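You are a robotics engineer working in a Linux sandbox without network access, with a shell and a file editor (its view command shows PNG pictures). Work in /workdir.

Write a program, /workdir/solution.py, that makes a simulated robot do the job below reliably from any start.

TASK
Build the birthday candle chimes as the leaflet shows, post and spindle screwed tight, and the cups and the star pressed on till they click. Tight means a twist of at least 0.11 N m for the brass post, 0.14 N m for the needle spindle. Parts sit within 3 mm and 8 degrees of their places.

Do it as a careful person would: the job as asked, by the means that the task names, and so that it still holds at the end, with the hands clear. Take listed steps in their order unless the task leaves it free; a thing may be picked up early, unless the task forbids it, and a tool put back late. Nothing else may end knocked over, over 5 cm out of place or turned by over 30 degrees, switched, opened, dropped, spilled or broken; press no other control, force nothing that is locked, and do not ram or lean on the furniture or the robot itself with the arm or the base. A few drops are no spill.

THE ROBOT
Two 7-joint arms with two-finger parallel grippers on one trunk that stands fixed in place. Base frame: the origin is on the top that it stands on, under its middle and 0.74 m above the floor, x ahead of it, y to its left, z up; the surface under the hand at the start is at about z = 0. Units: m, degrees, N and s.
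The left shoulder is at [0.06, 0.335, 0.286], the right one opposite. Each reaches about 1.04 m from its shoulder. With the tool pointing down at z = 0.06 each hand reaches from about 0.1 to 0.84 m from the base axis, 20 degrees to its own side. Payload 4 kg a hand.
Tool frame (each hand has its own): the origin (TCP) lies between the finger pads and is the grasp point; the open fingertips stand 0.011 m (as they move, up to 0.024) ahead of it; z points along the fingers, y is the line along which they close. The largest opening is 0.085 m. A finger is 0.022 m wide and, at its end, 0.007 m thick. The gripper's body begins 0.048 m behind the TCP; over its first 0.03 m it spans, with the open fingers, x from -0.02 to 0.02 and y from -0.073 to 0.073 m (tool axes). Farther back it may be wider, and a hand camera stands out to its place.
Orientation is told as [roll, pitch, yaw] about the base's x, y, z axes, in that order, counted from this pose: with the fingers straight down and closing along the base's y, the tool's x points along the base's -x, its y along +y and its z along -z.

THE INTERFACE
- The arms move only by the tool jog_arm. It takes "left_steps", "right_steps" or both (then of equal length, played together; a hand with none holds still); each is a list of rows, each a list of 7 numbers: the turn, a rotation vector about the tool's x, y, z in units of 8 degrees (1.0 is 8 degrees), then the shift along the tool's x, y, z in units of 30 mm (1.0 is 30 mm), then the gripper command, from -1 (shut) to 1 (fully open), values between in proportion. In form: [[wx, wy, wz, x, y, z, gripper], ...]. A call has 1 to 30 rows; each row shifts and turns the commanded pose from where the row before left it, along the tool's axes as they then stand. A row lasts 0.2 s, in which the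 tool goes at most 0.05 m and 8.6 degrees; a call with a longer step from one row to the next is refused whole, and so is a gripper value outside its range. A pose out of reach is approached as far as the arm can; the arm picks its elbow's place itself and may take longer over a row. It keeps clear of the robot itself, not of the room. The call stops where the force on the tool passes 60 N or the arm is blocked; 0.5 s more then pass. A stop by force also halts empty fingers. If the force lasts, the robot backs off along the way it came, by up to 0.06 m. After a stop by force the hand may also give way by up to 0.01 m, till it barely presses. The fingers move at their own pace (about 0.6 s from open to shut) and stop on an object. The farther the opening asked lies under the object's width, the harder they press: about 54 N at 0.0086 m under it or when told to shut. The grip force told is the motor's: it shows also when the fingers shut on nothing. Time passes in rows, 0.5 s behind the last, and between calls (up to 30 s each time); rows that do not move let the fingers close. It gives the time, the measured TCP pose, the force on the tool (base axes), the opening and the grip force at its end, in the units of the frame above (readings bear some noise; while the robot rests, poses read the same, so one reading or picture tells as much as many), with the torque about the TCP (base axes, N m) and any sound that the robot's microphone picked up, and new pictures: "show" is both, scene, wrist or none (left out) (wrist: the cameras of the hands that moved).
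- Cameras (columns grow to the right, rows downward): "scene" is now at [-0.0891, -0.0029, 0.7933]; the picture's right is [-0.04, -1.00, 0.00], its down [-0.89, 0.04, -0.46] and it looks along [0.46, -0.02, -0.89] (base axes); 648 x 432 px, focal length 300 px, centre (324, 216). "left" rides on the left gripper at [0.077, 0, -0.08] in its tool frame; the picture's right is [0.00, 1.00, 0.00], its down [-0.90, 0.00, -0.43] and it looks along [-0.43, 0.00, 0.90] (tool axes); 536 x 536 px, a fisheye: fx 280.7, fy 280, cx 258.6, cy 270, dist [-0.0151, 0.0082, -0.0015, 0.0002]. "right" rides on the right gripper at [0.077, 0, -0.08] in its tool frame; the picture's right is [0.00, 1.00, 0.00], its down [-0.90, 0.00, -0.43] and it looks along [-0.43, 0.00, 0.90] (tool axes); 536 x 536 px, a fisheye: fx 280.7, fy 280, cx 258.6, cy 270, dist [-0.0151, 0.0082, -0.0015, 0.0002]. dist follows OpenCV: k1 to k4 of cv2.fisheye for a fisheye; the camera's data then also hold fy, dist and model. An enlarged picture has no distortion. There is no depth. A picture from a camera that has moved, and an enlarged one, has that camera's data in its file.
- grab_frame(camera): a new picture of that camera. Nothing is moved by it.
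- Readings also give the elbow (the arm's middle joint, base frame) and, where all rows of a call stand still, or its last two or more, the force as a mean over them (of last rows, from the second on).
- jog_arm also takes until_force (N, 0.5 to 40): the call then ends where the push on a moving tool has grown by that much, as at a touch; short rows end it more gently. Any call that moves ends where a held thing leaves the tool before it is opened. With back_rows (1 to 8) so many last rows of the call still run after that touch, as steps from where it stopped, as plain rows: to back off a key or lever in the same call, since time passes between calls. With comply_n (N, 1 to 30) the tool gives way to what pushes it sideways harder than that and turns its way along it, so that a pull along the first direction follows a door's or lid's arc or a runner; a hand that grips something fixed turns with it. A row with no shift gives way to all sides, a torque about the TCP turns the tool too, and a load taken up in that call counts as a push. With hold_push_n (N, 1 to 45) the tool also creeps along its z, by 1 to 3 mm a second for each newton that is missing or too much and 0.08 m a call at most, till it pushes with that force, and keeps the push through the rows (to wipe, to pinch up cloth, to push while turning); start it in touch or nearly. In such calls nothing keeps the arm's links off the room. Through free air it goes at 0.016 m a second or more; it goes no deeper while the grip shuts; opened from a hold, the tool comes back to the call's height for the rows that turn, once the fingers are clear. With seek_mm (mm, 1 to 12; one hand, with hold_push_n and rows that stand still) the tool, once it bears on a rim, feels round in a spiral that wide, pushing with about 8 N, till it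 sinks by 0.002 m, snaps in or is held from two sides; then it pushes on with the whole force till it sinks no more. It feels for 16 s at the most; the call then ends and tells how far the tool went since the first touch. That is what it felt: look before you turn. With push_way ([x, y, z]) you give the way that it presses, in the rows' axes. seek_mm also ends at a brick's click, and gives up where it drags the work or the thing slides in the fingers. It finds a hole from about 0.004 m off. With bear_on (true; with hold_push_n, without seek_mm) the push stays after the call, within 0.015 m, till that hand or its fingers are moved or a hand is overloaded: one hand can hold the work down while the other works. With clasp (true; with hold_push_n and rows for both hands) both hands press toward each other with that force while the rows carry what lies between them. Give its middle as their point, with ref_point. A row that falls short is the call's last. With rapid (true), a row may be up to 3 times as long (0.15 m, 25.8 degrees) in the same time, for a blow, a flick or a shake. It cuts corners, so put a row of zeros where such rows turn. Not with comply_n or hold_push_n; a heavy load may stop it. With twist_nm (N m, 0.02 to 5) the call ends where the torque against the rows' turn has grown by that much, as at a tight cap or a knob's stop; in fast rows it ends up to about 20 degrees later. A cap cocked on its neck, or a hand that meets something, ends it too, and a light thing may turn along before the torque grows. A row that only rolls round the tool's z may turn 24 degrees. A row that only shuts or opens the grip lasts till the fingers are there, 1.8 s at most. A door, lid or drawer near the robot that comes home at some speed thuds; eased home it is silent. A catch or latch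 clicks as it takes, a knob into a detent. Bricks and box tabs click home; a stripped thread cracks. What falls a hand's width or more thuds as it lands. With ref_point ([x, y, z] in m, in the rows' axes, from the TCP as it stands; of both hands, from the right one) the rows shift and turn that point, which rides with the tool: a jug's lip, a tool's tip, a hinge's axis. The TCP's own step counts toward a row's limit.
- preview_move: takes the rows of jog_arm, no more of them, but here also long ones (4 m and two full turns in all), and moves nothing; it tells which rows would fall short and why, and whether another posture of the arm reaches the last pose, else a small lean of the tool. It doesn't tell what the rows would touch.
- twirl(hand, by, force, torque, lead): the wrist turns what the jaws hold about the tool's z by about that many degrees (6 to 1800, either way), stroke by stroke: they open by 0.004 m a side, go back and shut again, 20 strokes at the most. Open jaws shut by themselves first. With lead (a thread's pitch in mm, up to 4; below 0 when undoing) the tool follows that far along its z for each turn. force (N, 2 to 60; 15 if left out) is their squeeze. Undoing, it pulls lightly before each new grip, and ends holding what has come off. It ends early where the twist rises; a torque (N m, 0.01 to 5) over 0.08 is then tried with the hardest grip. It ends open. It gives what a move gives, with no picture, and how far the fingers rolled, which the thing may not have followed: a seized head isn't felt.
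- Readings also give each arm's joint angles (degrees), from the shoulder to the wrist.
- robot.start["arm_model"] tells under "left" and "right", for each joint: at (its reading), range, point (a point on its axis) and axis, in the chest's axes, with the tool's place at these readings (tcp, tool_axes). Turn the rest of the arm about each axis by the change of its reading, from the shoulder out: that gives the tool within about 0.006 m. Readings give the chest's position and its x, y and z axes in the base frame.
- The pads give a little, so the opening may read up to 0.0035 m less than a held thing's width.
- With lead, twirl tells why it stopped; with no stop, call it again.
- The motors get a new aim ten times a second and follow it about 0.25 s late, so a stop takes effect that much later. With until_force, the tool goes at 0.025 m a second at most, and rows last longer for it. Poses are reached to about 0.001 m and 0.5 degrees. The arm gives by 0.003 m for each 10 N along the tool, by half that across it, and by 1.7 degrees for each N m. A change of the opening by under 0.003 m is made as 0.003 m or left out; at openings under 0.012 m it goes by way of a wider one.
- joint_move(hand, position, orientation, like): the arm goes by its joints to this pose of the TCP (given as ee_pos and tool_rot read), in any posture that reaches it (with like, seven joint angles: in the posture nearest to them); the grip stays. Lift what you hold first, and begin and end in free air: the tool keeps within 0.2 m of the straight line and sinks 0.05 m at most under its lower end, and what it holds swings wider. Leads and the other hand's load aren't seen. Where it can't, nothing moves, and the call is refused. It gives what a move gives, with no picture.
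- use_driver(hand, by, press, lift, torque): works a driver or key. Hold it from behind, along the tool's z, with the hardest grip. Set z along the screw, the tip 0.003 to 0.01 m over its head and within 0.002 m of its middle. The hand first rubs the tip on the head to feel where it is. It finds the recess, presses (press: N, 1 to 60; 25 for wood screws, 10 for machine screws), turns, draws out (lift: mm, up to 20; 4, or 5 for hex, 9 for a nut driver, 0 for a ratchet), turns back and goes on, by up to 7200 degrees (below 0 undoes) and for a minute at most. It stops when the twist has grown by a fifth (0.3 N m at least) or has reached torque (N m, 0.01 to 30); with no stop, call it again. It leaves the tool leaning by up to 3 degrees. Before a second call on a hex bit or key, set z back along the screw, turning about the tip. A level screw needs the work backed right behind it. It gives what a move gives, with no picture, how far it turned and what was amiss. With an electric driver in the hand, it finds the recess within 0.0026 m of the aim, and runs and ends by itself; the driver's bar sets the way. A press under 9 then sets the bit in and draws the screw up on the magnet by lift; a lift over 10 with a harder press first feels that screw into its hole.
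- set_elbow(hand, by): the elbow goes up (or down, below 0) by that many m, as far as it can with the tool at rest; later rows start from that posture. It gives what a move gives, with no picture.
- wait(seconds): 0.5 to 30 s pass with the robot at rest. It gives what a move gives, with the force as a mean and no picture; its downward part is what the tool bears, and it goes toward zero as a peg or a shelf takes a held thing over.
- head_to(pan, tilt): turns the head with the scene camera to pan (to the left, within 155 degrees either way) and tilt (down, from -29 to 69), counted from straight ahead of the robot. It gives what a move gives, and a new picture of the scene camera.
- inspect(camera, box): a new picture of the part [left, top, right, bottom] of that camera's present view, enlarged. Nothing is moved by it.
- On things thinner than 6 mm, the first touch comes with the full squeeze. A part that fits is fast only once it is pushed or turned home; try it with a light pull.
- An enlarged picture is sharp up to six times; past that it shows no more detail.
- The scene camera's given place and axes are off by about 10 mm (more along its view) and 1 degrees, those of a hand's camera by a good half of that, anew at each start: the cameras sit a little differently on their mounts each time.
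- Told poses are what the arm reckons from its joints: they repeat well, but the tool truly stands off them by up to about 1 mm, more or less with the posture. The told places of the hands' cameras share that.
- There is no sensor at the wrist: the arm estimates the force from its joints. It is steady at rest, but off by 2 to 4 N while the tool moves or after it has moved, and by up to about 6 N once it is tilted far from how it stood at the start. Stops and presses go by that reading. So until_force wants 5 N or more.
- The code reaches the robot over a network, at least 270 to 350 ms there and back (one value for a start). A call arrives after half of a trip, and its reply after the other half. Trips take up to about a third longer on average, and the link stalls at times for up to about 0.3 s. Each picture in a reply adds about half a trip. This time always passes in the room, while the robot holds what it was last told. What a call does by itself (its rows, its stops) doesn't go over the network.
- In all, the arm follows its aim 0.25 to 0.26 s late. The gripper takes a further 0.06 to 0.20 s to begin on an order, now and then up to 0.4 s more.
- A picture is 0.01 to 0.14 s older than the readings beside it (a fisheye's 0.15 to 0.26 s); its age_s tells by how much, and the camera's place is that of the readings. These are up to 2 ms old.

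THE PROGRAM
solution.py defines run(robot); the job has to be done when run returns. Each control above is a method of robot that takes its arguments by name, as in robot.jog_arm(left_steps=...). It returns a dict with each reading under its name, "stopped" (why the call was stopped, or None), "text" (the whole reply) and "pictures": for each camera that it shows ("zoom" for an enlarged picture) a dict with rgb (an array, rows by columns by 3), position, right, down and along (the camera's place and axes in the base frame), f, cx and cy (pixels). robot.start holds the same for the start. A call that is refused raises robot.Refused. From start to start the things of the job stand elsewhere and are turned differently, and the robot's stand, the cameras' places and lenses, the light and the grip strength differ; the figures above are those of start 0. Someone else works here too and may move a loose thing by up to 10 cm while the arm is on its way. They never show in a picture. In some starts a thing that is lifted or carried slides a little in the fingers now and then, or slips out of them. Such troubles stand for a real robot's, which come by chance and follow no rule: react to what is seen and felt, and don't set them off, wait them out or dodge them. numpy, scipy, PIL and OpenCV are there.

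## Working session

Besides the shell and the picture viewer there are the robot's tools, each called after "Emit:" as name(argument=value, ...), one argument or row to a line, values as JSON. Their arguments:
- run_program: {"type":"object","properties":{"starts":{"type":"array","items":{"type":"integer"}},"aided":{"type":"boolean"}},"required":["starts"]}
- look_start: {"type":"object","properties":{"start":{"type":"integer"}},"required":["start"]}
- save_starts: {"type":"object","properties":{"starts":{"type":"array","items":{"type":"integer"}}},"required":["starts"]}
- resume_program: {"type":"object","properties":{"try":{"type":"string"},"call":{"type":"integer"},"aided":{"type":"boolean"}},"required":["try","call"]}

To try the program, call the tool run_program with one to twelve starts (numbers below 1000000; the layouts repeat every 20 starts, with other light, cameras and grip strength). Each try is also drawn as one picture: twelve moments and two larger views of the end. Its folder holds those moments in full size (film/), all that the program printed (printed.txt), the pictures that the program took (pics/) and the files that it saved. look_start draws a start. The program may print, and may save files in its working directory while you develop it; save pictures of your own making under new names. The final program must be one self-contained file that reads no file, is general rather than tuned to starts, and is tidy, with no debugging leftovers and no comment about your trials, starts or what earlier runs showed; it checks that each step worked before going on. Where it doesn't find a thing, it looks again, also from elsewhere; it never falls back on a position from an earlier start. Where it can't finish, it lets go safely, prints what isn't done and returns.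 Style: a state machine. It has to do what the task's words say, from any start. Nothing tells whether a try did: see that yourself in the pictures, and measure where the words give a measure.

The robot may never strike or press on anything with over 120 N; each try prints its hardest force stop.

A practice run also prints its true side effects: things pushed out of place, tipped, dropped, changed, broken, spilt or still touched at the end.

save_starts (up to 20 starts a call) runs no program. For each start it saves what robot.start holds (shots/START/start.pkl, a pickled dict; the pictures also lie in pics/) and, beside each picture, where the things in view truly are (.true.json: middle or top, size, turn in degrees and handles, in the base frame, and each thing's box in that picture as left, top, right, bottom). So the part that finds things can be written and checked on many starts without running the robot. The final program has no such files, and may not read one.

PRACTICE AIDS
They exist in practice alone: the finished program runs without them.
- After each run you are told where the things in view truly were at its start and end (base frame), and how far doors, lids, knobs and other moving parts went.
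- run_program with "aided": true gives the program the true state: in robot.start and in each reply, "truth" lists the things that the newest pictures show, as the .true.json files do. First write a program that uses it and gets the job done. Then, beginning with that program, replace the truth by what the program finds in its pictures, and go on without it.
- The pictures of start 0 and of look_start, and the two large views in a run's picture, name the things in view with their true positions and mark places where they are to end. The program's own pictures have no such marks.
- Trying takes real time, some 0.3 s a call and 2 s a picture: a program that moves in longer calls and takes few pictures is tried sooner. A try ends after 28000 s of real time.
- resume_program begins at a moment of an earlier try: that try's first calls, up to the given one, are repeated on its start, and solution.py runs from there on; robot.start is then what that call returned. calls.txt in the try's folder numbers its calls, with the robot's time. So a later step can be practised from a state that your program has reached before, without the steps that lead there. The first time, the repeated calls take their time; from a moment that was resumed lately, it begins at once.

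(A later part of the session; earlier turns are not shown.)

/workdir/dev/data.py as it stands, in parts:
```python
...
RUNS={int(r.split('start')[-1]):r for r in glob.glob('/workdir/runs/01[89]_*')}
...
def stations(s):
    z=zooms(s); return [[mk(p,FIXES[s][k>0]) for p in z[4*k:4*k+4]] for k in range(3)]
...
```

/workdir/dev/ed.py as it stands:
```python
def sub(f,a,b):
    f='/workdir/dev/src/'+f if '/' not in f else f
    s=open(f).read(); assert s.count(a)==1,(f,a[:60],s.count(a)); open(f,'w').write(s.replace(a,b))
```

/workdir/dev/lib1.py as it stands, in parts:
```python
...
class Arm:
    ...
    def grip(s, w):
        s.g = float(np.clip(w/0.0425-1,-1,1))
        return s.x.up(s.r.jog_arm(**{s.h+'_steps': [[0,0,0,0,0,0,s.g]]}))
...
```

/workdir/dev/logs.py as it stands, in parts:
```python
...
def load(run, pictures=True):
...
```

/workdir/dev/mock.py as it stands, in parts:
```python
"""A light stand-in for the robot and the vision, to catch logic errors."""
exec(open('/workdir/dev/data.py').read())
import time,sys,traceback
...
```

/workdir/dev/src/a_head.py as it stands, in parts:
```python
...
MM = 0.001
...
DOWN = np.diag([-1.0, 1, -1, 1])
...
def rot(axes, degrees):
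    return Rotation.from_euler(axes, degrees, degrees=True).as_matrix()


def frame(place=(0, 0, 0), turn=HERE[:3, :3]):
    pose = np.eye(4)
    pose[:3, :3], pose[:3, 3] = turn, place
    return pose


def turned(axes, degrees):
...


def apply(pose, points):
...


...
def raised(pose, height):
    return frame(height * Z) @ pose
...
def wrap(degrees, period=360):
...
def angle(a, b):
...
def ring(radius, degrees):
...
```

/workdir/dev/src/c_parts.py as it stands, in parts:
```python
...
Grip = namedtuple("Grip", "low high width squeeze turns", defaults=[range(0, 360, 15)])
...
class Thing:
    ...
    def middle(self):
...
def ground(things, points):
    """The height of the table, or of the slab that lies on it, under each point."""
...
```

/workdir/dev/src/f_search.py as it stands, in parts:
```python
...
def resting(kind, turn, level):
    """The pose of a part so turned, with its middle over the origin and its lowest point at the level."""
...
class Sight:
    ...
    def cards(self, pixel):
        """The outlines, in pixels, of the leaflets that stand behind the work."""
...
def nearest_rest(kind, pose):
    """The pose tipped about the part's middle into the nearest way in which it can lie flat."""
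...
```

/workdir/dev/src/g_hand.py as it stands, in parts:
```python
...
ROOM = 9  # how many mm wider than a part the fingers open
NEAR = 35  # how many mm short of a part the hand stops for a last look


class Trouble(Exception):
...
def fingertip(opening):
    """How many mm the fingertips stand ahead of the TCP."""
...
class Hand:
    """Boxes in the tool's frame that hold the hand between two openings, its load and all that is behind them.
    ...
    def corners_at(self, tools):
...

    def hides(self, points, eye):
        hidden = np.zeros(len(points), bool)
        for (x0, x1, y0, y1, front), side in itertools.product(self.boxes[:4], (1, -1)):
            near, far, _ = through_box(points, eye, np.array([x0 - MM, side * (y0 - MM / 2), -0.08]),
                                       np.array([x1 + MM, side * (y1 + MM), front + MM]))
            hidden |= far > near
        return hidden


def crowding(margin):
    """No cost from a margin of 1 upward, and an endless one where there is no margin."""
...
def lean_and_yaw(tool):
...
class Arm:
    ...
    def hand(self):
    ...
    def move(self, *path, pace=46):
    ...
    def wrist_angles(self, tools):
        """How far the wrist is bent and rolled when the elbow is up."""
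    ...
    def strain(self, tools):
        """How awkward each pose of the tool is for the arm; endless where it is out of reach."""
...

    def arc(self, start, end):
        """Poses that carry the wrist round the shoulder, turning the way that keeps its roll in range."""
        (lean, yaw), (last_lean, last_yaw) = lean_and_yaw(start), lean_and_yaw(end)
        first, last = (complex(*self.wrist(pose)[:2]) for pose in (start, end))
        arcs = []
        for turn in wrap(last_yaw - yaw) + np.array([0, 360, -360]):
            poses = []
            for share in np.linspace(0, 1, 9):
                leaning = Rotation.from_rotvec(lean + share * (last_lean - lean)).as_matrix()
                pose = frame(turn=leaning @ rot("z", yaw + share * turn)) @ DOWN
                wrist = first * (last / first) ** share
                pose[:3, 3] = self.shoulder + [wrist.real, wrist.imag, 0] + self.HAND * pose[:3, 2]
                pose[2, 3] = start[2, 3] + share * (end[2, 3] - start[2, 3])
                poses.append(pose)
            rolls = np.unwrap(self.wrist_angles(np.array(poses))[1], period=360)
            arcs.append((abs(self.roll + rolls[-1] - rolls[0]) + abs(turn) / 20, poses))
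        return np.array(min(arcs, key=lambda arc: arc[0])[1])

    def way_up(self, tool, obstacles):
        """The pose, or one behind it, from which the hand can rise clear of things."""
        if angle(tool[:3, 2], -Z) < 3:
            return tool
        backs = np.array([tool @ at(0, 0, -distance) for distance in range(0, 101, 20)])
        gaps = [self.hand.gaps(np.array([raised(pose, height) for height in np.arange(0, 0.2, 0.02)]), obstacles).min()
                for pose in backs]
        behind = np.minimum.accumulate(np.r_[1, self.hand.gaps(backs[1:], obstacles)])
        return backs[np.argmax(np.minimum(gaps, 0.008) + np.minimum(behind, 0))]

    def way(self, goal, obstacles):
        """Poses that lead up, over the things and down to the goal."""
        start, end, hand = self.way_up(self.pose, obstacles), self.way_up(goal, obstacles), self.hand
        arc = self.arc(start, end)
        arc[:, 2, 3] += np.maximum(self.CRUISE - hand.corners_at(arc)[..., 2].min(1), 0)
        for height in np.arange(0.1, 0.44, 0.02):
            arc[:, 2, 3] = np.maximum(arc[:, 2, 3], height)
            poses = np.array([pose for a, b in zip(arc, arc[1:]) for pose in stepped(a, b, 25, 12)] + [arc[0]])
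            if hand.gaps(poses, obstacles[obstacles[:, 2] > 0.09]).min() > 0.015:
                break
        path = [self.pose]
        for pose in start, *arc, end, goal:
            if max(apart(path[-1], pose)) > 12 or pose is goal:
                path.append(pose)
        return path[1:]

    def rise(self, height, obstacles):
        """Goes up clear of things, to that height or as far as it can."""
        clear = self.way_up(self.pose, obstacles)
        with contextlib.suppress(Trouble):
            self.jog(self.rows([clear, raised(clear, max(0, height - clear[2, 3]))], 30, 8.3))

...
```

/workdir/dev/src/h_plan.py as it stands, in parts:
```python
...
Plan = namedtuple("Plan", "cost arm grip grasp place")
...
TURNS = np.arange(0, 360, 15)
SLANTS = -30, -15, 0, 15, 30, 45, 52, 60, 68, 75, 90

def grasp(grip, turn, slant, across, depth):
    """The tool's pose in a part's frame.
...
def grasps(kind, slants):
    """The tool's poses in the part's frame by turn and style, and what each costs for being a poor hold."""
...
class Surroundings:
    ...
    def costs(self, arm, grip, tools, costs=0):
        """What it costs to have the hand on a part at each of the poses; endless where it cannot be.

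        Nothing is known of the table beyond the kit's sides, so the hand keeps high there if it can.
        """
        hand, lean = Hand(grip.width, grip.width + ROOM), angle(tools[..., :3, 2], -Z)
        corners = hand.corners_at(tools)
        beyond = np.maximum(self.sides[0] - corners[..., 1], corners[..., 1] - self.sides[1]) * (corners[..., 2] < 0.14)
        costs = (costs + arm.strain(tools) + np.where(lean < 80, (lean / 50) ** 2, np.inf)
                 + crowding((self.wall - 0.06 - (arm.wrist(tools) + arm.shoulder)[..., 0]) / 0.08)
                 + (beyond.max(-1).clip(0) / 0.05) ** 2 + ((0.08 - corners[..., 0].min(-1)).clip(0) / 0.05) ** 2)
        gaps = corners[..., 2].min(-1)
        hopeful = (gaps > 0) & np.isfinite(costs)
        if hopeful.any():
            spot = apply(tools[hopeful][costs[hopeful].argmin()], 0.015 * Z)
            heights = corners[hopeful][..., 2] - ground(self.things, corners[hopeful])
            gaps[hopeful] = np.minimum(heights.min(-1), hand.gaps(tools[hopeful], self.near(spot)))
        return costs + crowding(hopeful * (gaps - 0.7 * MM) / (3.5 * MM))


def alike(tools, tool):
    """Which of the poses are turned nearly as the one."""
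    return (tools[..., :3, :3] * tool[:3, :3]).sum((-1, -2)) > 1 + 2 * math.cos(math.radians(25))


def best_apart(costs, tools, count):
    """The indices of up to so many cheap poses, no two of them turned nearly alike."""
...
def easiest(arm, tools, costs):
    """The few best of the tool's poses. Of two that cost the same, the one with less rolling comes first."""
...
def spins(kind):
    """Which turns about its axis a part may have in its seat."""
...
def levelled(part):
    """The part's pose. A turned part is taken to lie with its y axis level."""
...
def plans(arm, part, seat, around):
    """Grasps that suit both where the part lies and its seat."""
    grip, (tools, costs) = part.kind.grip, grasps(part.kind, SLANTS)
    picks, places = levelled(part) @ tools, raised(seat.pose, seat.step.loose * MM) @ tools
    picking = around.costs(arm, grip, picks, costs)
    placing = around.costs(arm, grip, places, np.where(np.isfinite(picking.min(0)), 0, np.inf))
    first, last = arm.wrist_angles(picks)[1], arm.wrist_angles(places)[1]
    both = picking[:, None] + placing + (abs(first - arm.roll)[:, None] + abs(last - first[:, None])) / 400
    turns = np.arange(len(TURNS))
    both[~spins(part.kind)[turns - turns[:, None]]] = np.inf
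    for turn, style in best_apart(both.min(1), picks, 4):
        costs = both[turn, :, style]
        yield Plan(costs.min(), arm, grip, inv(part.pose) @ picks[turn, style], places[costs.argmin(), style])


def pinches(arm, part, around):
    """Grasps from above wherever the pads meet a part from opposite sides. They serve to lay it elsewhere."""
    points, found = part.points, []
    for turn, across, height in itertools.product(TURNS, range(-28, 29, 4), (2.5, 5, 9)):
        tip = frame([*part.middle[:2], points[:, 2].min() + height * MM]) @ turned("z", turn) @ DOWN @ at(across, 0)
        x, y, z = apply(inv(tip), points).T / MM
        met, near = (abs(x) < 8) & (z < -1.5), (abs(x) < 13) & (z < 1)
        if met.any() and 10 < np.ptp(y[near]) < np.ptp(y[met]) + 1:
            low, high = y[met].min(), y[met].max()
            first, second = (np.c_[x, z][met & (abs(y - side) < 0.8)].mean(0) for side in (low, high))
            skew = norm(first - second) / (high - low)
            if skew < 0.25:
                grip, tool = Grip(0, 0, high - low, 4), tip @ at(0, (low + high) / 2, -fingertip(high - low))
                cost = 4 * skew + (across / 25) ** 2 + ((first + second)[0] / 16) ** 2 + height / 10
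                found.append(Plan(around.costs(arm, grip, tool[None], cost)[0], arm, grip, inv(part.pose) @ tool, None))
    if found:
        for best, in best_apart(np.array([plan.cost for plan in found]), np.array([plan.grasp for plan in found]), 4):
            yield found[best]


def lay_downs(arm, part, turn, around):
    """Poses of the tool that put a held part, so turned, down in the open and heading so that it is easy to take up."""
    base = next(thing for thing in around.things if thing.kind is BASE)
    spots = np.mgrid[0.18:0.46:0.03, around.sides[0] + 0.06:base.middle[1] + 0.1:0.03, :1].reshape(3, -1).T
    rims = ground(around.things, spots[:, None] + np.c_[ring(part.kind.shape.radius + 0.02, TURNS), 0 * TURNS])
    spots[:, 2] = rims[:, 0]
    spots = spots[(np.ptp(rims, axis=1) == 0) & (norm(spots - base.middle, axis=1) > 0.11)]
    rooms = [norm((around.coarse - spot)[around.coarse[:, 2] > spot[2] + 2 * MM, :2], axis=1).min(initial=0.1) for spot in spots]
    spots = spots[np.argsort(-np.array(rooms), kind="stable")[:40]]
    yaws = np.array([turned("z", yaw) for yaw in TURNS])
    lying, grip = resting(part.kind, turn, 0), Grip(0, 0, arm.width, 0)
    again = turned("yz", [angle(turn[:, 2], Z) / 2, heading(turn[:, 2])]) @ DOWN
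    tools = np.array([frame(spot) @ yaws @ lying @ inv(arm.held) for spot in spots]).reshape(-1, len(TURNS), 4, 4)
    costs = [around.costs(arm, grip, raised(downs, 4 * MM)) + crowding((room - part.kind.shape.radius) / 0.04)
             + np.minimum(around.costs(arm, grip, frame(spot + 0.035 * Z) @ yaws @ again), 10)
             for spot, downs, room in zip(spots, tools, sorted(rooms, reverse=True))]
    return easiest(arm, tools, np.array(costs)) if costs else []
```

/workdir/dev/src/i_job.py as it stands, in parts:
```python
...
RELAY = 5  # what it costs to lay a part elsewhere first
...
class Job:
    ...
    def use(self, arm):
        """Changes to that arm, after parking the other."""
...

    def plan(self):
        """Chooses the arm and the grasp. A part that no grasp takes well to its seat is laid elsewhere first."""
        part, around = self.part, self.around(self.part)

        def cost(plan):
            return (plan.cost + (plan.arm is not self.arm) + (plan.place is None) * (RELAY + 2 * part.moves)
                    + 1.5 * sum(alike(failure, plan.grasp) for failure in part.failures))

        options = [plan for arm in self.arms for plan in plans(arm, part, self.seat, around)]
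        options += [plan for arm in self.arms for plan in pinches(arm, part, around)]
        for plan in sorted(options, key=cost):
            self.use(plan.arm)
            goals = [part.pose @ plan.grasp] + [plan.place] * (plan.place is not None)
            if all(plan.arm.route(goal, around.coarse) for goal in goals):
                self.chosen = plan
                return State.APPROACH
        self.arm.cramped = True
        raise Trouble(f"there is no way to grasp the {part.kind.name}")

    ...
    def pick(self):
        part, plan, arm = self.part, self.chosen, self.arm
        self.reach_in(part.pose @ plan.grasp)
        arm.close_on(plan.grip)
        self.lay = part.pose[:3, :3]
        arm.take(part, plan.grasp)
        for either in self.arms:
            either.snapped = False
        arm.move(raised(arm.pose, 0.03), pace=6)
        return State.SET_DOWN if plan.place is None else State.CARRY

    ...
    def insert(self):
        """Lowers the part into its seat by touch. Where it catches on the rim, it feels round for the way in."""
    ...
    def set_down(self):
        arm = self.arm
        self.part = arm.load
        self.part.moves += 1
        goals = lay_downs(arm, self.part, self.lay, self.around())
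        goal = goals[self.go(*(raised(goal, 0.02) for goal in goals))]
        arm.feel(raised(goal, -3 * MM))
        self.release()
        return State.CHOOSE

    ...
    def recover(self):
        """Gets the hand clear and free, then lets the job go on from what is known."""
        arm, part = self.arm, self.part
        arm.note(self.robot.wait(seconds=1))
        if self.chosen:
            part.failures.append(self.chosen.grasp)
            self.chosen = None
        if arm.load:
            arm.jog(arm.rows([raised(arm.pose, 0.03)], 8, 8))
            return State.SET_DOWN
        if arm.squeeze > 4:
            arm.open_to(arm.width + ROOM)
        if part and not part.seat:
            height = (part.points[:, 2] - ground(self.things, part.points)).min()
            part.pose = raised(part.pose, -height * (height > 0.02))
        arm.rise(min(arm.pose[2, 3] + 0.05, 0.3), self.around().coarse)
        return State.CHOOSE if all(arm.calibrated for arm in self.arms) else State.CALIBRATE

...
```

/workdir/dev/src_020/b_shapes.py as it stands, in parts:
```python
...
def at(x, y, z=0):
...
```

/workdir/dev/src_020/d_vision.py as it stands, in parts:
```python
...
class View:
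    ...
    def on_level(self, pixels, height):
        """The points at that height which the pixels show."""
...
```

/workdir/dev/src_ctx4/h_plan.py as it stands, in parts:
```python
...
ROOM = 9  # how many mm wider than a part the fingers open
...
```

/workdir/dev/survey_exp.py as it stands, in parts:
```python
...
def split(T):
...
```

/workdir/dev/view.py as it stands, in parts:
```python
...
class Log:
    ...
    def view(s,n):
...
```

```bash
cd /workdir; cat > /tmp/e.py <<'E'
import sys; sys.path.insert(0,'/workdir/dev')
from ed import sub
def block(f,a,b,new):
    s=open('/workdir/dev/src/'+f).read(); rest=s.split(a)[1]; sub(f,a+(rest.split(b)[0] if b else rest),new)
sub('h_plan.py','SLANTS = -30, -15, 0,','SLANTS = -60, -52, -45, -30, -15, 0,')
sub('h_plan.py','range(-28, 29, 4), (2.5, 5, 9))','range(-36, 37, 4), (2.5, 5, 9, 14.5, 17))')
sub('h_plan.py','+ height / 10','+ height % 12 / 10')
block('h_plan.py','def lay_downs(',None,'''def retakes(arms, lying, seat, around):
    """For a part that lies in the open: an arm, a pose of its tool on the part that suits the seat, and the cost."""
    grip, (tools, costs) = lying.kind.grip, grasps(lying.kind, SLANTS)
    picks = levelled(lying) @ tools
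    lowest = Hand(grip.width, grip.width + ROOM).corners_at(picks)[..., 2].min(-1)
    costs = costs + crowding((lowest - 0.7 * MM) / (3.5 * MM)) + (angle(picks[..., :3, 2], -Z) / 50) ** 2
    for arm in arms:
        placing = around.costs(arm, grip, seat.pose @ tools[spins(lying.kind)], np.where(costs.min(0) < 9, 0, np.inf))
        for best in best_apart(costs + placing.min(0), picks, 3):
            yield arm, picks[best], (costs + placing.min(0))[best]


def open_spots(radius, around):
    """Level spots among the kit with room for a part of that radius, and what each costs for being crowded."""
    spots = np.mgrid[0.18:0.46:0.03, around.sides[0] + 0.06:around.sides[1] - 0.06:0.03, :1].reshape(3, -1).T
    rims = ground(around.things, spots[:, None] + np.c_[ring(radius + 0.015, TURNS), 0 * TURNS])
    spots[:, 2] = rims[:, 0]
    spots = spots[(np.ptp(rims, axis=1) == 0) & (spots[:, 2] < 0.02)]
    rooms = [norm((around.coarse - spot)[around.coarse[:, 2] > spot[2] + 2 * MM, :2], axis=1).min() for spot in spots]
    return spots, crowding((np.array(rooms) - radius) / 0.04)


def lay_downs(arm, arms, turn, seat, around):
    """Poses of the tool that put the held part, so turned, down where and so heading that it is easy to take up."""
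    kind, hold = arm.load.kind, Grip(0, 0, arm.width, 0)
    spots, costs = open_spots(kind.shape.radius, around)
    places = np.array([frame(spot) for spot in spots]).reshape(-1, 1, 4, 4) @ [turned("z", yaw) for yaw in TURNS]
    tools = places @ resting(kind, turn, 0) @ inv(arm.held)
    lying = Thing(kind, resting(kind, nearest_rest(kind, frame(turn=turn))[:3, :3], 0))
    again = list(retakes(arms, lying, seat, around))
    rough = functools.reduce(np.minimum, (cost + other.strain(places @ pick) for other, pick, cost in again), 20)
    hopeful = np.argsort((rough + costs[:, None] + arm.strain(tools)).min(1))[:25]
    costs = [costs[k] + around.costs(arm, hold, raised(tools[k], 4 * MM))
             + functools.reduce(np.minimum, (around.costs(other, kind.grip, places[k] @ raised(pick, 5 * MM), cost)
                                             for other, pick, cost in again), 20) for k in hopeful]
    return easiest(arm, tools[hopeful], np.array(costs)) if costs else []
''')
sub('i_job.py','lay_downs(arm, self.part, self.lay, self.around())','lay_downs(arm, self.arms, self.lay, self.seat, self.around())')
block('i_job.py','''    def plan(self):''','''            self.use(plan.arm)''','''    def options(self, around):
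        """The plans for the part, the best first. Those that only lay it elsewhere come after the good ones."""
        def cost(plan):
            return (plan.cost + (plan.arm is not self.arm) + (plan.place is None) * (RELAY + 2 * part.moves)
                    + 1.5 * sum(alike(failure, plan.grasp) for failure in part.failures))

        part = self.part
        direct = sorted((plan for arm in self.arms for plan in plans(arm, part, self.seat, around)), key=cost)
        good, poor = [plan for plan in direct if cost(plan) <= RELAY], [plan for plan in direct if cost(plan) > RELAY]
        yield from good
        yield from sorted(poor + [plan for arm in self.arms for plan in pinches(arm, part, around)], key=cost)

    def plan(self):
        """Chooses the arm and the grasp."""
        part, around = self.part, self.around(self.part)
        for plan in self.options(around):
''')
E
python3 /tmp/e.py; export OMP_NUM_THREADS=1; (ONLY=spindle WHY=1 timeout 560 python3 dev/mock.py 1 2 3 4 5 6 7 8 9 10 11 12 13 14 15 16 17 18 19 > /tmp/m1.txt 2>&1 &) ;  ONLY=star WHY=1 timeout 570 python3 dev/mock.py 1 2 3 4 5 6 7 8 9 10 11 12 13 14 15 16 17 18 19 > /tmp/m2.txt 2>&1; cat /tmp/m1.txt /tmp/m2.txt | grep -v "unwind in cal" | sed 's/robot.*real//' | cut -c1-160
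```

```text
1 spi:l4.0  7s
   !! gap -5 mm in set_down spindle row 0 30 pt [ 0.375 -0.467  0.083] local [-0.02   0.003  0.032] lean 0
2 spi:r1.8* spi:r3.9  17s
3 spi:l5.5  10s
     no plan left reach 0.46-0.48 bend 68 roll 99..170 (99) end [0.464 0.165 0.031] roll 151
     no plan left reach 0.41-0.46 bend 77 roll 99..183 (99) end [0.189 0.058 0.142] roll 163
4 spi:l1.4* spi:r4.0  17s
     no plan left reach 0.54-0.63 bend 104 roll -177..87 (87) end [ 0.125 -0.09   0.03 ] roll 165
     no plan left reach 0.54-0.61 bend 121 roll -136..87 (87) end [0.246 0.032 0.139] roll -159
5 spi:l1.8* spi:r3.6  14s
     no plan right reach 0.31-0.53 bend 97 roll 56..172 (56) end [ 0.345 -0.047  0.139] roll 159
6 spi:r1.5* spi:r4.2  14s
7 spi:r5.2  10s
8 spi:r4.5  6s
9 spi:r1.4* spi:r3.8  13s
     no plan left reach 0.56-0.74 bend 114 roll 54..67 (54) end [ 0.259 -0.295  0.05 ] roll 78
     no plan left reach 0.56-0.74 bend 114 roll -113..54 (54) end [ 0.259 -0.295  0.05 ] roll -102
     no screw right reach 0.27-0.41 bend 81 roll 117..189 (167) end [ 0.239 -0.099  0.214] roll 117
     no screw right reach 0.27-0.41 bend 81 roll 87..189 (167) end [ 0.239 -0.099  0.215] roll 87
     no screw right reach 0.27-0.41 bend 81 roll 57..189 (167) end [ 0.239 -0.099  0.214] roll 57
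     no screw right reach 0.27-0.41 bend 81 roll 27..189 (167) end [ 0.239 -0.099  0.214] roll 27
   !! out of reach in screw
   unwind in screw
10 spi:r7.3  9s
   !! gap 2 mm in set_down spindle row 13 15 pt [ 0.539 -0.037  0.03 ] local [ 0.007 -0.079  0.028] lean 0
11 spi:l0.8* spi:l4.0  18s
     no plan right reach 0.32-0.58 bend 101 roll -37..173 (-37) end [ 0.328 -0.034  0.141] roll 153
12 spi:l4.9  9s
13 spi:r0.9* spi:r4.0  13s
14 spi:r4.7  7s
15 spi:r3.9  6s
16 spi:r5.0  7s
17 spi:l4.1  10s
18 spi:l5.7  7s
Traceback (most recent call last):
  File "/workdir/dev/mock.py", line 93, in <module>
    for n in a: trial(n,len(a)==1)
                ~~~~~^^^^^^^^^^^^^
  File "/workdir/dev/mock.py", line 61, in trial
    T=[Thing(K[k],p.copy()) for k,p in R[n][0]]; G=globals()
                                       ~^^^
KeyError: 19
1 sta:l0.9* sta:l3.8  10s
2 sta:r0.9* sta:l4.9  12s
3 sta:l1.0* sta:r4.5  11s
4 sta:r0.9* sta:r4.5  10s
5 sta:r5.7  6s
     no plan left reach 0.55-0.66 bend 119 roll 7..64 (64) end [0.21  0.013 0.027] roll 7
     no plan left reach 0.55-0.66 bend 119 roll 7..64 (64) end [0.21  0.013 0.027] roll 7
     no plan left reach 0.55-0.66 bend 119 roll 7..64 (64) end [0.21  0.013 0.027] roll 7
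     no plan right reach 0.35-0.56 bend 83 roll -52..171 (-52) end [ 0.339 -0.055  0.227] roll 158
     no plan left reach 0.55-0.66 bend 119 roll 7..64 (64) end [0.21  0.013 0.027] roll 7
     no plan right reach 0.35-0.56 bend 83 roll -52..171 (-52) end [ 0.339 -0.055  0.227] roll 158
     no plan left reach 0.55-0.66 bend 119 roll 7..64 (64) end [0.21  0.013 0.027] roll 7
     no plan right reach 0.35-0.56 bend 83 roll -52..171 (-52) end [ 0.339 -0.055  0.227] roll 158
     no plan left reach 0.55-0.66 bend 119 roll 7..64 (64) end [0.21  0.013 0.027] roll 7
     no plan right reach 0.35-0.56 bend 83 roll -52..171 (-52) end [ 0.339 -0.055  0.227] roll 158
     no plan left reach 0.55-0.66 bend 119 roll 7..64 (64) end [0.21  0.013 0.027] roll 7
     no plan right reach 0.35-0.56 bend 83 roll -52..171 (-52) end [ 0.339 -0.055  0.227] roll 158
     no plan left reach 0.55-0.66 bend 119 roll 7..64 (64) end [0.21  0.013 0.027] roll 7
     no plan right reach 0.35-0.56 bend 83 roll -52..171 (-52) end [ 0.339 -0.055  0.227] roll 158
     no plan left reach 0.55-0.66 bend 119 roll 7..64 (64) end [0.21  0.013 0.027] roll 7
     no plan right reach 0.35-0.56 bend 83 roll -52..171 (-52) end [ 0.339 -0.055  0.227] roll 158
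     no plan left reach 0.55-0.66 bend 119 roll 7..64 (64) end [0.21  0.013 0.027] roll 7
     no plan right reach 0.35-0.56 bend 83 roll -52..171 (-52) end [ 0.339 -0.055  0.227] roll 158
     no plan left reach 0.55-0.66 bend 119 roll 7..64 (64) end [0.21  0.013 0.027] roll 7
     no plan right reach 0.35-0.56 bend 83 roll -52..171 (-52) end [ 0.339 -0.055  0.227] roll 158
Not done: star, 1 of 1.
6 sta:r1.3* sta:l1.0* sta:l1.0* sta:l1.0* sta:l1.0* sta:l1.0* sta:l1.0* sta:l1.0* sta:l1.0* sta:l1.0* sta:l1.0* sta:l1.0*  83s
7 sta:r0.7* sta:r4.8  10s
     no carry right reach 0.29-0.61 bend 106 roll -497..2 (2) end [0.277 0.048 0.266] roll -139
   unwind in carry
8 sta:r5.2  7s
9 sta:r4.9  4s
     no choose right reach 0.56-0.75 bend 118 roll -111..-64 (-111) end [ 0.24 -0.71  0.36] roll -64
   !! out of reach in choose
   unwind in choose
10 sta:r7.1* sta:l4.3  9s
11 sta:r0.8* sta:r4.5  13s
     no carry left reach 0.32-0.67 bend 56 roll -82..313 (-82) end [ 0.334 -0.024  0.263] roll -36
   unwind in carry
12 sta:l5.9  6s
13 sta:l0.8* sta:l4.4  8s
     no carry right reach 0.36-0.64 bend 120 roll -117..11 (11) end [0.343 0.02  0.266] roll -127
     no carry right reach 0.40-0.64 bend 120 roll 11..137 (11) end [0.321 0.039 0.266] roll 127
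   !! out of reach in carry
   unwind in carry
14 sta:r0.7* sta:r4.1  9s
plan: there is no way to grasp the star
   unwind in find
plan: there is no way to grasp the star
   unwind in find
plan: there is no way to grasp the star
   unwind in find
plan: there is no way to grasp the star
   unwind in find
plan: there is no way to grasp the star
   unwind in find
plan: there is no way to grasp the star
   unwind in finish
Not done: star, 1 of 1.
15   17s
     no plan left reach 0.56-0.76 bend 116 roll 64..87 (64) end [ 0.199 -0.339  0.024] roll 87
     no plan left reach 0.56-0.76 bend 116 roll -93..64 (64) end [ 0.199 -0.339  0.024] roll -93
     no plan left reach 0.55-0.75 bend 114 roll -48..64 (64) end [ 0.197 -0.331  0.026] roll -48
     no plan left reach 0.56-0.75 bend 116 roll 64..132 (64) end [ 0.197 -0.331  0.026] roll 132
plan: there is no way to grasp the star
   unwind in choose
     no plan left reach 0.56-0.76 bend 116 roll 64..87 (64) end [ 0.199 -0.339  0.024] roll 87
     no plan left reach 0.56-0.76 bend 116 roll -93..64 (64) end [ 0.199 -0.339  0.024] roll -93
     no plan left reach 0.55-0.75 bend 114 roll -48..64 (64) end [ 0.197 -0.331  0.026] roll -48
     no plan left reach 0.56-0.75 bend 116 roll 64..132 (64) end [ 0.197 -0.331  0.026] roll 132
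plan: there is no way to grasp the star
   unwind in choose
     no plan left reach 0.56-0.76 bend 116 roll 64..87 (64) end [ 0.199 -0.339  0.024] roll 87
     no plan left reach 0.56-0.76 bend 116 roll -93..64 (64) end [ 0.199 -0.339  0.024] roll -93
     no plan left reach 0.55-0.75 bend 114 roll -48..64 (64) end [ 0.197 -0.331  0.026] roll -48
     no plan left reach 0.56-0.75 bend 116 roll 64..132 (64) end [ 0.197 -0.331  0.026] roll 132
plan: there is no way to grasp the star
   unwind in choose
     no plan left reach 0.56-0.76 bend 116 roll 64..87 (64) end [ 0.199 -0.339  0.024] roll 87
     no plan left reach 0.56-0.76 bend 116 roll -93..64 (64) end [ 0.199 -0.339  0.024] roll -93
     no plan left reach 0.55-0.75 bend 114 roll -48..64 (64) end [ 0.197 -0.331  0.026] roll -48
     no plan left reach 0.56-0.75 bend 116 roll 64..132 (64) end [ 0.197 -0.331  0.026] roll 132
plan: there is no way to grasp the star
   unwind in choose
     no plan left reach 0.56-0.76 bend 116 roll 64..87 (64) end [ 0.199 -0.339  0.024] roll 87
     no plan left reach 0.56-0.76 bend 116 roll -93..64 (64) end [ 0.199 -0.339  0.024] roll -93
     no plan left reach 0.55-0.75 bend 114 roll -48..64 (64) end [ 0.197 -0.331  0.026] roll -48
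     no plan left reach 0.56-0.75 bend 116 roll 64..132 (64) end [ 0.197 -0.331  0.026] roll 132
plan: there is no way to grasp the star
   unwind in choose
     no plan left reach 0.56-0.76 bend 116 roll 64..87 (64) end [ 0.199 -0.339  0.024] roll 87
     no plan left reach 0.56-0.76 bend 116 roll -93..64 (64) end [ 0.199 -0.339  0.024] roll -93
     no plan left reach 0.55-0.75 bend 114 roll -48..64 (64) end [ 0.197 -0.331  0.026] roll -48
     no plan left reach 0.56-0.75 bend 116 roll 64..132 (64) end [ 0.197 -0.331  0.026] roll 132
plan: there is no way to grasp the star
   unwind in finish
Not done: star, 1 of 1.
16   19s
     no plan left reach 0.56-0.75 bend 116 roll 57..95 (57) end [ 0.203 -0.328  0.026] roll 102
     no set_down left reach 0.45-0.74 bend 111 roll -95..-85 (-85) end [0.448 0.126 0.046] roll -88
17 sta:l1.2* sta:r4.8  7s
18 sta:l1.8* sta:l4.4  6s
Traceback (most recent call last):
  File "/workdir/dev/mock.py", line 93, in <module>
    for n in a: trial(n,len(a)==1)
                ~~~~~^^^^^^^^^^^^^
  File "/workdir/dev/mock.py", line 61, in trial
    T=[Thing(K[k],p.copy()) for k,p in R[n][0]]; G=globals()
                                       ~^^^
KeyError: 19
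```

```bash
cd /workdir; cat > /tmp/e.py <<'E'
import sys; sys.path.insert(0,'/workdir/dev')
from ed import sub
def block(f,a,b,new):
    s=open('/workdir/dev/src/'+f).read(); rest=s.split(a)[1]; sub(f,a+(rest.split(b)[0] if b else rest),new)
block('g_hand.py','    def arc(self, start, end):','    def way_up(','''    def effort(self, tools):
        """The strain of working at each pose, which includes coming down to it."""
        above = tools.copy()
        above[..., 2, 3] = np.maximum(tools[..., 2, 3] + 0.06, 0.17)
        return (self.strain(tools) + self.strain(above)) / 2

    def arc(self, start, end, turn, via_upright):
        """Poses at cruising height or over it that carry the wrist round the shoulder, while the tool turns so far."""
        (lean, yaw), (last_lean, _) = lean_and_yaw(start), lean_and_yaw(end)
        first, last = (complex(*self.wrist(pose)[:2]) for pose in (start, end))
        poses = []
        for share in np.linspace(0, 1, 11):
            weights = np.clip(np.array([1 - share, share]) * (1 + via_upright) - via_upright, 0, 1)
            leaning = Rotation.from_rotvec(weights @ [lean, last_lean]).as_matrix()
            pose = frame(turn=leaning @ rot("z", yaw + share * turn)) @ DOWN
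            wrist = first * (last / first) ** share
            pose[:3, 3] = self.shoulder + [wrist.real, wrist.imag, 0] + self.HAND * pose[:3, 2]
            pose[2, 3] = start[2, 3] + share * (end[2, 3] - start[2, 3])
            poses.append(raised(pose, max(0, self.CRUISE - self.hand.corners_at(pose)[:, 2].min())))
        return np.array(poses)

    def best_arc(self, start, end):
        """The arc that strains the arm least and keeps the wrist's roll in range."""
        def cost(option):
            poses, turn, via_upright = option
            rolls = np.unwrap(self.wrist_angles(np.concatenate([[self.pose], poses, [end]]))[1], period=360)
            beyond = np.abs(self.roll + rolls - rolls[0]).max() - 150
            return np.minimum(self.strain(poses), 6).mean() + max(beyond, 0) / 15 + abs(turn) / 900 + 0.5 * via_upright

        least = wrap(lean_and_yaw(end)[1] - lean_and_yaw(start)[1])
        ways = itertools.product((least, least + 360, least - 360), (False, True))
        return min(((self.arc(start, end, *way), *way) for way in ways), key=cost)[0]

''')
sub('g_hand.py','''        arc = self.arc(start, end)
        arc[:, 2, 3] += np.maximum(self.CRUISE - hand.corners_at(arc)[..., 2].min(1), 0)
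''','''        arc = self.best_arc(start, end)
''')
sub('h_plan.py','costs = (costs + arm.strain(tools) +','costs = (costs + arm.effort(tools) +')
sub('h_plan.py','cost + other.strain(places @ pick)','cost + other.effort(places @ pick)')
sub('h_plan.py','costs[:, None] + arm.strain(tools)','costs[:, None] + arm.effort(tools)')
block('h_plan.py','def pinches(arm, part, around):','def retakes(','''def pinch(tip, points):
    """The width and the tool's pose for fingertips there, and how poor the hold is. None if the pads would not hold."""
    x, y, z = apply(inv(tip), points).T / MM
    met, near = (abs(x) < 8) & (z < -1.5), (abs(x) < 13) & (z < 1)
    if not met.any() or not 10 < np.ptp(y[near]) < np.ptp(y[met]) + 1:
        return None
    low, high = y[met].min(), y[met].max()
    first, second = (np.c_[x, z][met & (abs(y - side) < 0.8)].mean(0) for side in (low, high))
    skew = norm(first - second) / (high - low)
    tool = tip @ at(0, (low + high) / 2, -fingertip(high - low))
    return (high - low, tool, 4 * skew + ((first + second)[0] / 16) ** 2) if skew < 0.25 else None


def pinches(arm, part, around):
    """Grasps wherever the pads meet a part from opposite sides. They serve to lay it elsewhere."""
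    points, found = part.points, []
    for lean in 0, 25, -25, 40, -40:
        for turn in TURNS:
            foot = frame([*part.middle[:2], points[:, 2].min()]) @ turned("z", turn)
            if np.isinf(arm.effort(foot @ turned("y", lean) @ DOWN @ at(0, 0, -28))):
                continue
            for across, height in itertools.product(range(-36, 37, 4), (2.5, 5, 9, 14.5, 17)):
                hold = pinch(foot @ at(across, 0, height + abs(lean) / 6) @ turned("y", lean) @ DOWN, points)
                if hold:
                    grip, tool = Grip(0, 0, hold[0], 4), hold[1]
                    cost = around.costs(arm, grip, tool[None], hold[2] + (across / 25) ** 2 + height % 12 / 10)[0]
                    found.append(Plan(cost, arm, grip, inv(part.pose) @ tool, None))
        if any(plan.cost < 3 for plan in found):
            break
    if found:
        for best, in best_apart(np.array([plan.cost for plan in found]), np.array([plan.grasp for plan in found]), 4):
            yield found[best]


''')
E
python3 /tmp/e.py; cat > dev/both.sh <<'E'
#!/bin/bash
# both.sh kindA kindB : mock of one step in all layouts
cd /workdir; export OMP_NUM_THREADS=1; L="${3:-$(seq 1 18)}"
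ONLY=$1 WHY=1 timeout 560 python3 dev/mock.py $L > /tmp/m1.txt 2>&1 &
ONLY=$2 WHY=1 timeout 560 python3 dev/mock.py $L > /tmp/m2.txt 2>&1; wait
for f in /tmp/m1.txt /tmp/m2.txt; do grep -v "unwind in cal" $f | awk '!s[$0]++' | sed 's/robot.*real//' | cut -c1-130 | awk '/^[0-9]/{printf "%s | ", $0; next}{print "\n" $0}'; echo; done | grep -v '^$'
E
chmod +x dev/both.sh; dev/both.sh spindle star
```

```text
1 spi:l3.9  8s | 
   !! gap -5 mm in set_down spindle row 0 30 pt [ 0.375 -0.467  0.083] local [-0.02   0.003  0.028] lean 0
2 spi:r1.7* spi:r3.9  19s | 3 spi:l5.3  9s | 
     no plan left reach 0.46-0.48 bend 65 roll 99..170 (99) end [0.464 0.165 0.031] roll 151
     no plan left reach 0.41-0.47 bend 75 roll 99..183 (99) end [0.189 0.058 0.142] roll 163
4 spi:l1.4* spi:r4.0  17s | 
     no plan left reach 0.54-0.63 bend 107 roll -178..87 (87) end [ 0.125 -0.09   0.03 ] roll 165
     no plan left reach 0.54-0.60 bend 119 roll -136..87 (87) end [0.246 0.032 0.139] roll -159
     no choose right reach 0.56-0.74 bend 94 roll -56..156 (142) end [ 0.24 -0.71  0.36] roll -64
   !! out of reach in choose
   unwind in choose
5 spi:r2.3* spi:r4.3  14s | 
     no plan right reach 0.31-0.53 bend 97 roll 56..172 (56) end [ 0.345 -0.047  0.139] roll 159
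6 spi:r1.2* spi:r4.1  13s | 7 spi:l4.1  11s | 8 spi:r4.4  6s | 9 spi:r1.4* spi:r3.8  13s | 
   !! gap 2 mm in choose spindle row 0 30 pt [0.529 0.127 0.135] local [ 0.023 -0.076 -0.044] lean 25
10 spi:r0.8* spi:r3.9  18s | 11 spi:r1.1* spi:l3.7  15s | 
     no carry right reach 0.44-0.55 bend 97 roll 5..171 (11) end [ 0.327 -0.033  0.177] roll 150
12 spi:r4.3  8s | 13 spi:r0.9* spi:r3.9  14s | 14 spi:r4.6  8s | 15 spi:r3.8  8s | 16 spi:r4.6  8s | 17 spi:l4.1  11s | 
     no plan left reach 0.33-0.38 bend 64 roll 101..171 (101) end [0.386 0.176 0.142] roll 156
18 spi:r5.8  11s | 
1 sta:l0.9* sta:l3.8  10s | 2 sta:r0.9* sta:l5.2  13s | 3 sta:l1.0* sta:r4.8  12s | 4 sta:r0.9* sta:r4.6  9s | 5 sta:r5.0  6s | 6 sta:r1.1* sta:l3.9  10s | 7 sta:r0.7* sta:r4.8  10s | 
     no carry right reach 0.29-0.61 bend 106 roll -497..2 (2) end [0.277 0.048 0.266] roll -139
   unwind in carry
8 sta:r5.5  7s | 9 sta:r5.0  6s | 10 sta:l2.8* sta:l4.2  12s | 
     no plan right reach 0.47-0.71 bend 119 roll -20..-10 (-20) end [ 0.449 -0.08   0.028] roll -21
11 sta:r0.8* sta:l4.9  13s | 12 sta:l5.9  6s | 
   !! gap 0 mm in carry star row 2 27 pt [0.329 0.036 0.19 ] local [ 0.004  0.077 -0.068] lean 45
13 sta:l0.8* sta:l4.1  15s | 14 sta:r0.7* sta:r4.2  10s | 15 sta:r3.1* sta:r4.8  13s | 16 sta:r2.9* sta:r4.6  10s | 17 sta:r1.8* sta:r4.7  11s | 18 sta:r1.8* sta:r3.9  10s | 
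```

```bash
cd /workdir; cat > /tmp/e.py <<'E'
import sys; sys.path.insert(0,'/workdir/dev')
from ed import sub
def block(f,a,b,new):
    s=open('/workdir/dev/src/'+f).read(); rest=s.split(a)[1]; sub(f,a+(rest.split(b)[0] if b else rest),new)
block('g_hand.py','    def way_up(self, tool, obstacles):','    def way(self','')
sub('g_hand.py','''    def hides(self, points, eye):''','''    def way_up(self, tool, obstacles):
        """The pose, or one behind it, from which the hand rises best clear of things, and the gap that it keeps."""
        backs = np.array([tool @ at(0, 0, -distance) for distance in range(0, 101 if tool[2, 2] > -0.998 else 1, 20)])
        columns = np.array([[raised(pose, height) for height in np.arange(0, 0.2, 0.02)] for pose in backs])
        gaps = self.gaps(columns.reshape(-1, 4, 4), obstacles).reshape(len(backs), -1)
        gaps = np.minimum(gaps.min(1), np.minimum.accumulate(gaps[:, 0] - min(gaps[0, 0] - 0.008, 0)))
        best = np.minimum(gaps, 0.008).argmax()
        return backs[best], gaps[best]

    def hides(self, points, eye):''')
sub('g_hand.py','''        start, end, hand = self.way_up(self.pose, obstacles), self.way_up(goal, obstacles), self.hand
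''','''        hand = self.hand
        start, end = (hand.way_up(pose, obstacles)[0] for pose in (self.pose, goal))
''')
sub('g_hand.py','clear = self.way_up(self.pose, obstacles)','clear = self.hand.way_up(self.pose, obstacles)[0]')
sub('h_plan.py','''

def alike(tools, tool):''','''
    def hemmed_in(self, grip, tool):
        """What it costs that there is little room to come down to the tool's pose, or to lift a part from it."""
        hand = Hand(grip.width, grip.width + ROOM)
        gap = min(hand.way_up(pose, self.coarse)[1] for pose in (tool @ at(0, 0, -NEAR), raised(tool, LIFT)))
        return np.clip((0.006 - gap) / 0.003, 0, 6)


def alike(tools, tool):''')
sub('g_hand.py','''for a last look
''','''for a last look
LIFT = 0.03  # how far a part is lifted straight up before it is carried
''')
sub('i_job.py','arm.move(raised(arm.pose, 0.03), pace=6)','arm.move(raised(arm.pose, LIFT), pace=6)')
sub('i_job.py','[raised(arm.pose, 0.03)], 8, 8','[raised(arm.pose, LIFT)], 8, 8')
sub('h_plan.py','''        yield Plan(costs.min(), arm, grip, inv(part.pose) @ picks[turn, style], places[costs.argmin(), style])''',
'''        pick, place = picks[turn, style], places[costs.argmin(), style]
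        cost = costs.min() + around.hemmed_in(grip, pick) + around.hemmed_in(grip, place)
        yield Plan(cost, arm, grip, inv(part.pose) @ pick, place)''')
sub('h_plan.py','''            yield found[best]''','''            plan = found[best]
            yield plan._replace(cost=plan.cost + around.hemmed_in(plan.grip, part.pose @ plan.grasp))''')
E
python3 /tmp/e.py; dev/both.sh cup bell
```

```text
1 cup:r0.2 cup:r2.5 cup:r0.1 cup:r0.6  25s | 2 cup:r0.9 cup:l0.3 cup:l0.2 cup:r2.4  25s | 3 cup:r2.6 cup:l0.4 cup:l0.2 cup:l1.0  24s | 4 cup:l2.2 cup:l2.2 cup:l1.7 cup:l0.8  23s | 5 cup:r0.5 cup:r4.6 cup:l0.3 cup:l0.4  32s | 6 cup:r0.1 cup:l1.7 cup:l0.1 cup:r1.1  24s | 7 cup:r0.2 cup:r0.3 cup:l0.3 cup:l0.2  23s | 8 cup:r0.2 cup:l1.9 cup:l1.1 cup:l0.5  16s | 9 cup:r0.3 cup:l1.9 cup:l3.1 cup:l1.1  18s | 10 cup:r0.1 cup:r1.2 cup:r0.3 cup:l4.2  19s | 11 cup:r0.1 cup:r0.2 cup:l0.1 cup:l4.2  21s | 12 cup:r0.2 cup:r0.3 cup:r0.1 cup:r1.8  17s | 13 cup:r0.2 cup:r2.4 cup:l0.3 cup:l0.3  15s | 14 cup:r0.1 cup:r0.1 cup:l3.3 cup:l0.3  17s | 
     no plan right reach 0.56-0.74 bend 116 roll -66..-52 (-52) end [0.219 0.308 0.039] roll -78
     no plan right reach 0.56-0.74 bend 116 roll -96..-52 (-52) end [0.219 0.308 0.039] roll -108
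15 cup:r0.6 cup:l0.8 cup:l3.5 cup:l0.4  15s | 16 cup:r0.9 cup:l1.4 cup:l0.2 cup:l0.3  18s | 17 cup:r0.2 cup:r0.2 cup:r0.7 cup:l3.0  19s | 18 cup:r0.3 cup:l2.7 cup:l2.0 cup:l0.4  15s | 
1 bel:r1.6 bel:l1.5  10s | 2 bel:l2.8 bel:r4.3  8s | 
     no plan left reach 0.56-0.76 bend 116 roll 64..92 (64) end [ 0.223 -0.334  0.038] roll 92
     no plan left reach 0.56-0.76 bend 116 roll -13..64 (64) end [ 0.221 -0.33   0.038] roll -13
     no plan left reach 0.56-0.76 bend 116 roll 64..122 (64) end [ 0.223 -0.334  0.038] roll 122
     no plan left reach 0.56-0.76 bend 116 roll -43..64 (64) end [ 0.223 -0.334  0.038] roll -43
3 bel:r1.6 bel:r4.9  12s | 4 bel:l3.5 bel:l2.3  9s | 5 bel:r1.6 bel:r5.6  13s | 6 bel:l2.1 bel:r1.5  10s | 
     no plan left reach 0.56-0.74 bend 112 roll 60..61 (60) end [ 0.176 -0.343  0.026] roll 66
     no plan left reach 0.56-0.74 bend 112 roll 60..91 (60) end [ 0.176 -0.343  0.026] roll 96
     no plan left reach 0.56-0.74 bend 112 roll 1..60 (60) end [ 0.176 -0.343  0.026] roll 6
     no plan left reach 0.56-0.74 bend 112 roll 31..60 (60) end [ 0.176 -0.343  0.026] roll 36
7 bel:r4.9 bel:l1.6  10s | 8 bel:l1.5 bel:l1.5  8s | 
     no plan left reach 0.56-0.75 bend 116 roll 64..102 (64) end [ 0.209 -0.323  0.026] roll 102
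9 bel:l2.3 bel:l1.5  8s | 10 bel:r1.8 bel:r1.6  8s | 
     no plan left reach 0.56-0.74 bend 116 roll 64..72 (64) end [ 0.19  -0.315  0.026] roll 72
     no plan left reach 0.56-0.74 bend 116 roll 64..102 (64) end [ 0.19  -0.315  0.026] roll 102
     no plan left reach 0.56-0.74 bend 116 roll 42..64 (64) end [ 0.19  -0.315  0.026] roll 42
     no plan left reach 0.56-0.74 bend 116 roll 12..64 (64) end [ 0.19  -0.315  0.026] roll 12
     no plan left reach 0.56-0.74 bend 101 roll 24..64 (64) end [ 0.166 -0.4    0.027] roll 30
11 bel:r4.6 bel:l3.3  11s | 12 bel:l1.6 bel:r0.9  10s | 13 bel:l1.8 bel:r1.4  9s | 
     no plan left reach 0.56-0.75 bend 113 roll 64..106 (64) end [ 0.233 -0.335  0.027] roll 98
     no plan left reach 0.56-0.74 bend 111 roll -82..64 (64) end [ 0.233 -0.335  0.027] roll -82
14 bel:l3.3 bel:l1.8  10s | 15 bel:r1.8 bel:l1.5  10s | 16 bel:r4.0 bel:r1.6  9s | 17 bel:l3.1 bel:r2.5  8s | 18 bel:l1.9 bel:l1.5  8s | 
```

```bash
cd /workdir; dev/both.sh bracket wheel | grep -v "carry wheel row 0"; dev/both.sh post star "2 8 10 12 13 15 16"
```

```text
1 bra:l2.4  4s | 2 bra:l2.6  5s | 3 bra:r2.4  4s | 4 bra:r2.3  4s | 5 bra:l1.6  4s | 6 bra:l1.6  4s | 7 bra:l1.6  5s | 8 bra:r2.3  4s | 9 bra:r2.0  4s | 10 bra:l1.6  4s | 11 bra:l1.6  5s | 12 bra:l1.6  4s | 13 bra:l1.6  4s | 14 bra:r1.9  4s | 15 bra:r2.2  4s | 16 bra:r2.2  4s | 17 bra:l2.6  4s | 18 bra:l1.9  5s | 
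1 whe:r0.2  11s | 
2 whe:r0.2  9s | 
3 whe:r0.2  8s | 
4 whe:r0.3  10s | 
5 whe:r0.2  9s | 
   !! gap -13 mm in carry wheel row 20 21 pt [ 0.359 -0.058  0.198] local [-0.051 -0.001  0.098] lean 30
6 whe:l0.9  7s | 
7 whe:r0.3  8s | 8 whe:r0.4  4s | 
9 whe:r0.3  8s | 
10 whe:r0.3  9s | 
11 whe:r0.2  9s | 12 whe:r0.2  5s | 
13 whe:r0.3  11s | 
14 whe:r0.3  11s | 
15 whe:r0.2  9s | 
16 whe:r0.2  10s | 
17 whe:r0.2  9s | 18 whe:l1.1  5s | 
2 pos:r0.6  11s | 8 pos:r0.0  10s | 10 pos:r0.5  11s | 12 pos:r0.0  12s | 13 pos:r0.0  11s | 15 pos:r0.0  12s | 16 pos:r0.0  13s | 
2 sta:r0.9* sta:l5.2  15s | 
     no carry right reach 0.29-0.61 bend 106 roll -497..2 (2) end [0.277 0.048 0.266] roll -139
   unwind in carry
8 sta:r5.5  8s | 10 sta:l2.8* sta:l4.2  15s | 12 sta:l5.9  7s | 
   !! gap 0 mm in carry star row 2 27 pt [0.329 0.036 0.19 ] local [ 0.004  0.077 -0.068] lean 45
13 sta:l0.8* sta:l6.0  18s | 15 sta:r3.1* sta:r4.8  14s | 16 sta:r2.9* sta:r4.6  11s | 
```

```bash
cd /workdir; cat > /tmp/e.py <<'E'
import sys; sys.path.insert(0,'/workdir/dev')
from ed import sub
sub('h_plan.py','''    rooms = [norm((around.coarse - spot)[around.coarse[:, 2] > spot[2] + 2 * MM, :2], axis=1).min() for spot in spots]
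    return spots, crowding((np.array(rooms) - radius) / 0.04)
''','''    low, tall = (np.array([norm((around.coarse - spot)[around.coarse[:, 2] > spot[2] + height, :2], axis=1).min(initial=1)
                           for spot in spots]) for height in (0.002, 0.12))
    return spots, crowding((low - radius) / 0.04) + 2 * crowding(tall / 0.14)
''')
E
python3 /tmp/e.py; dev/both.sh spindle star "4 10 11 13"; cat > /tmp/t.py <<'E'
exec(open('/workdir/dev/view.py').read().split("if __name__")[0])
for s in sorted(RUNS):
    S=stations(s)
    print(s,[ (np.round(c[:,0].min(),2).item(),np.round(c[:,1].min(),2).item(),np.round(c[:,1].max(),2).item()) for si in S for o in si.cards(0.00125) for c in [si.overhead(0.00125).on_level(o,0)]])
E
sed -n '/^def stations/,$p' dev/data.py
```

```text
     no plan left reach 0.46-0.48 bend 65 roll 99..170 (99) end [0.464 0.165 0.031] roll 151
     no plan left reach 0.41-0.47 bend 75 roll 99..183 (99) end [0.189 0.058 0.142] roll 163
4 spi:l1.4* spi:r4.0  19s | 
   !! gap 2 mm in choose spindle row 0 30 pt [0.529 0.127 0.135] local [ 0.023 -0.076 -0.044] lean 25
10 spi:r0.8* spi:r3.9  19s | 11 spi:r1.1* spi:l3.7  15s | 13 spi:r0.9* spi:r3.9  15s | 
4 sta:r0.9* sta:r4.6  12s | 10 sta:l2.8* sta:l4.2  14s | 
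     no carry right reach 0.30-0.67 bend 119 roll -122..-11 (-11) end [ 0.287 -0.049  0.266] roll -133
   !! out of reach in carry
   unwind in carry
11 sta:r0.8* sta:r4.8  12s | 13 sta:l0.8* sta:l4.1  11s | 
def stations(s):
    z=zooms(s); return [[mk(p,FIXES[s][k>0]) for p in z[4*k:4*k+4]] for k in range(3)]
NAMES=dict(base='base',post='post',cup='cup',candle='chime candle',bracket='bracket',spindle='spindle',bell='copper bell',wheel='wheel',star='star')
def true_of(s,kind): return [t for t in truths(s) if NAMES[kind.name] in t['name']]
```

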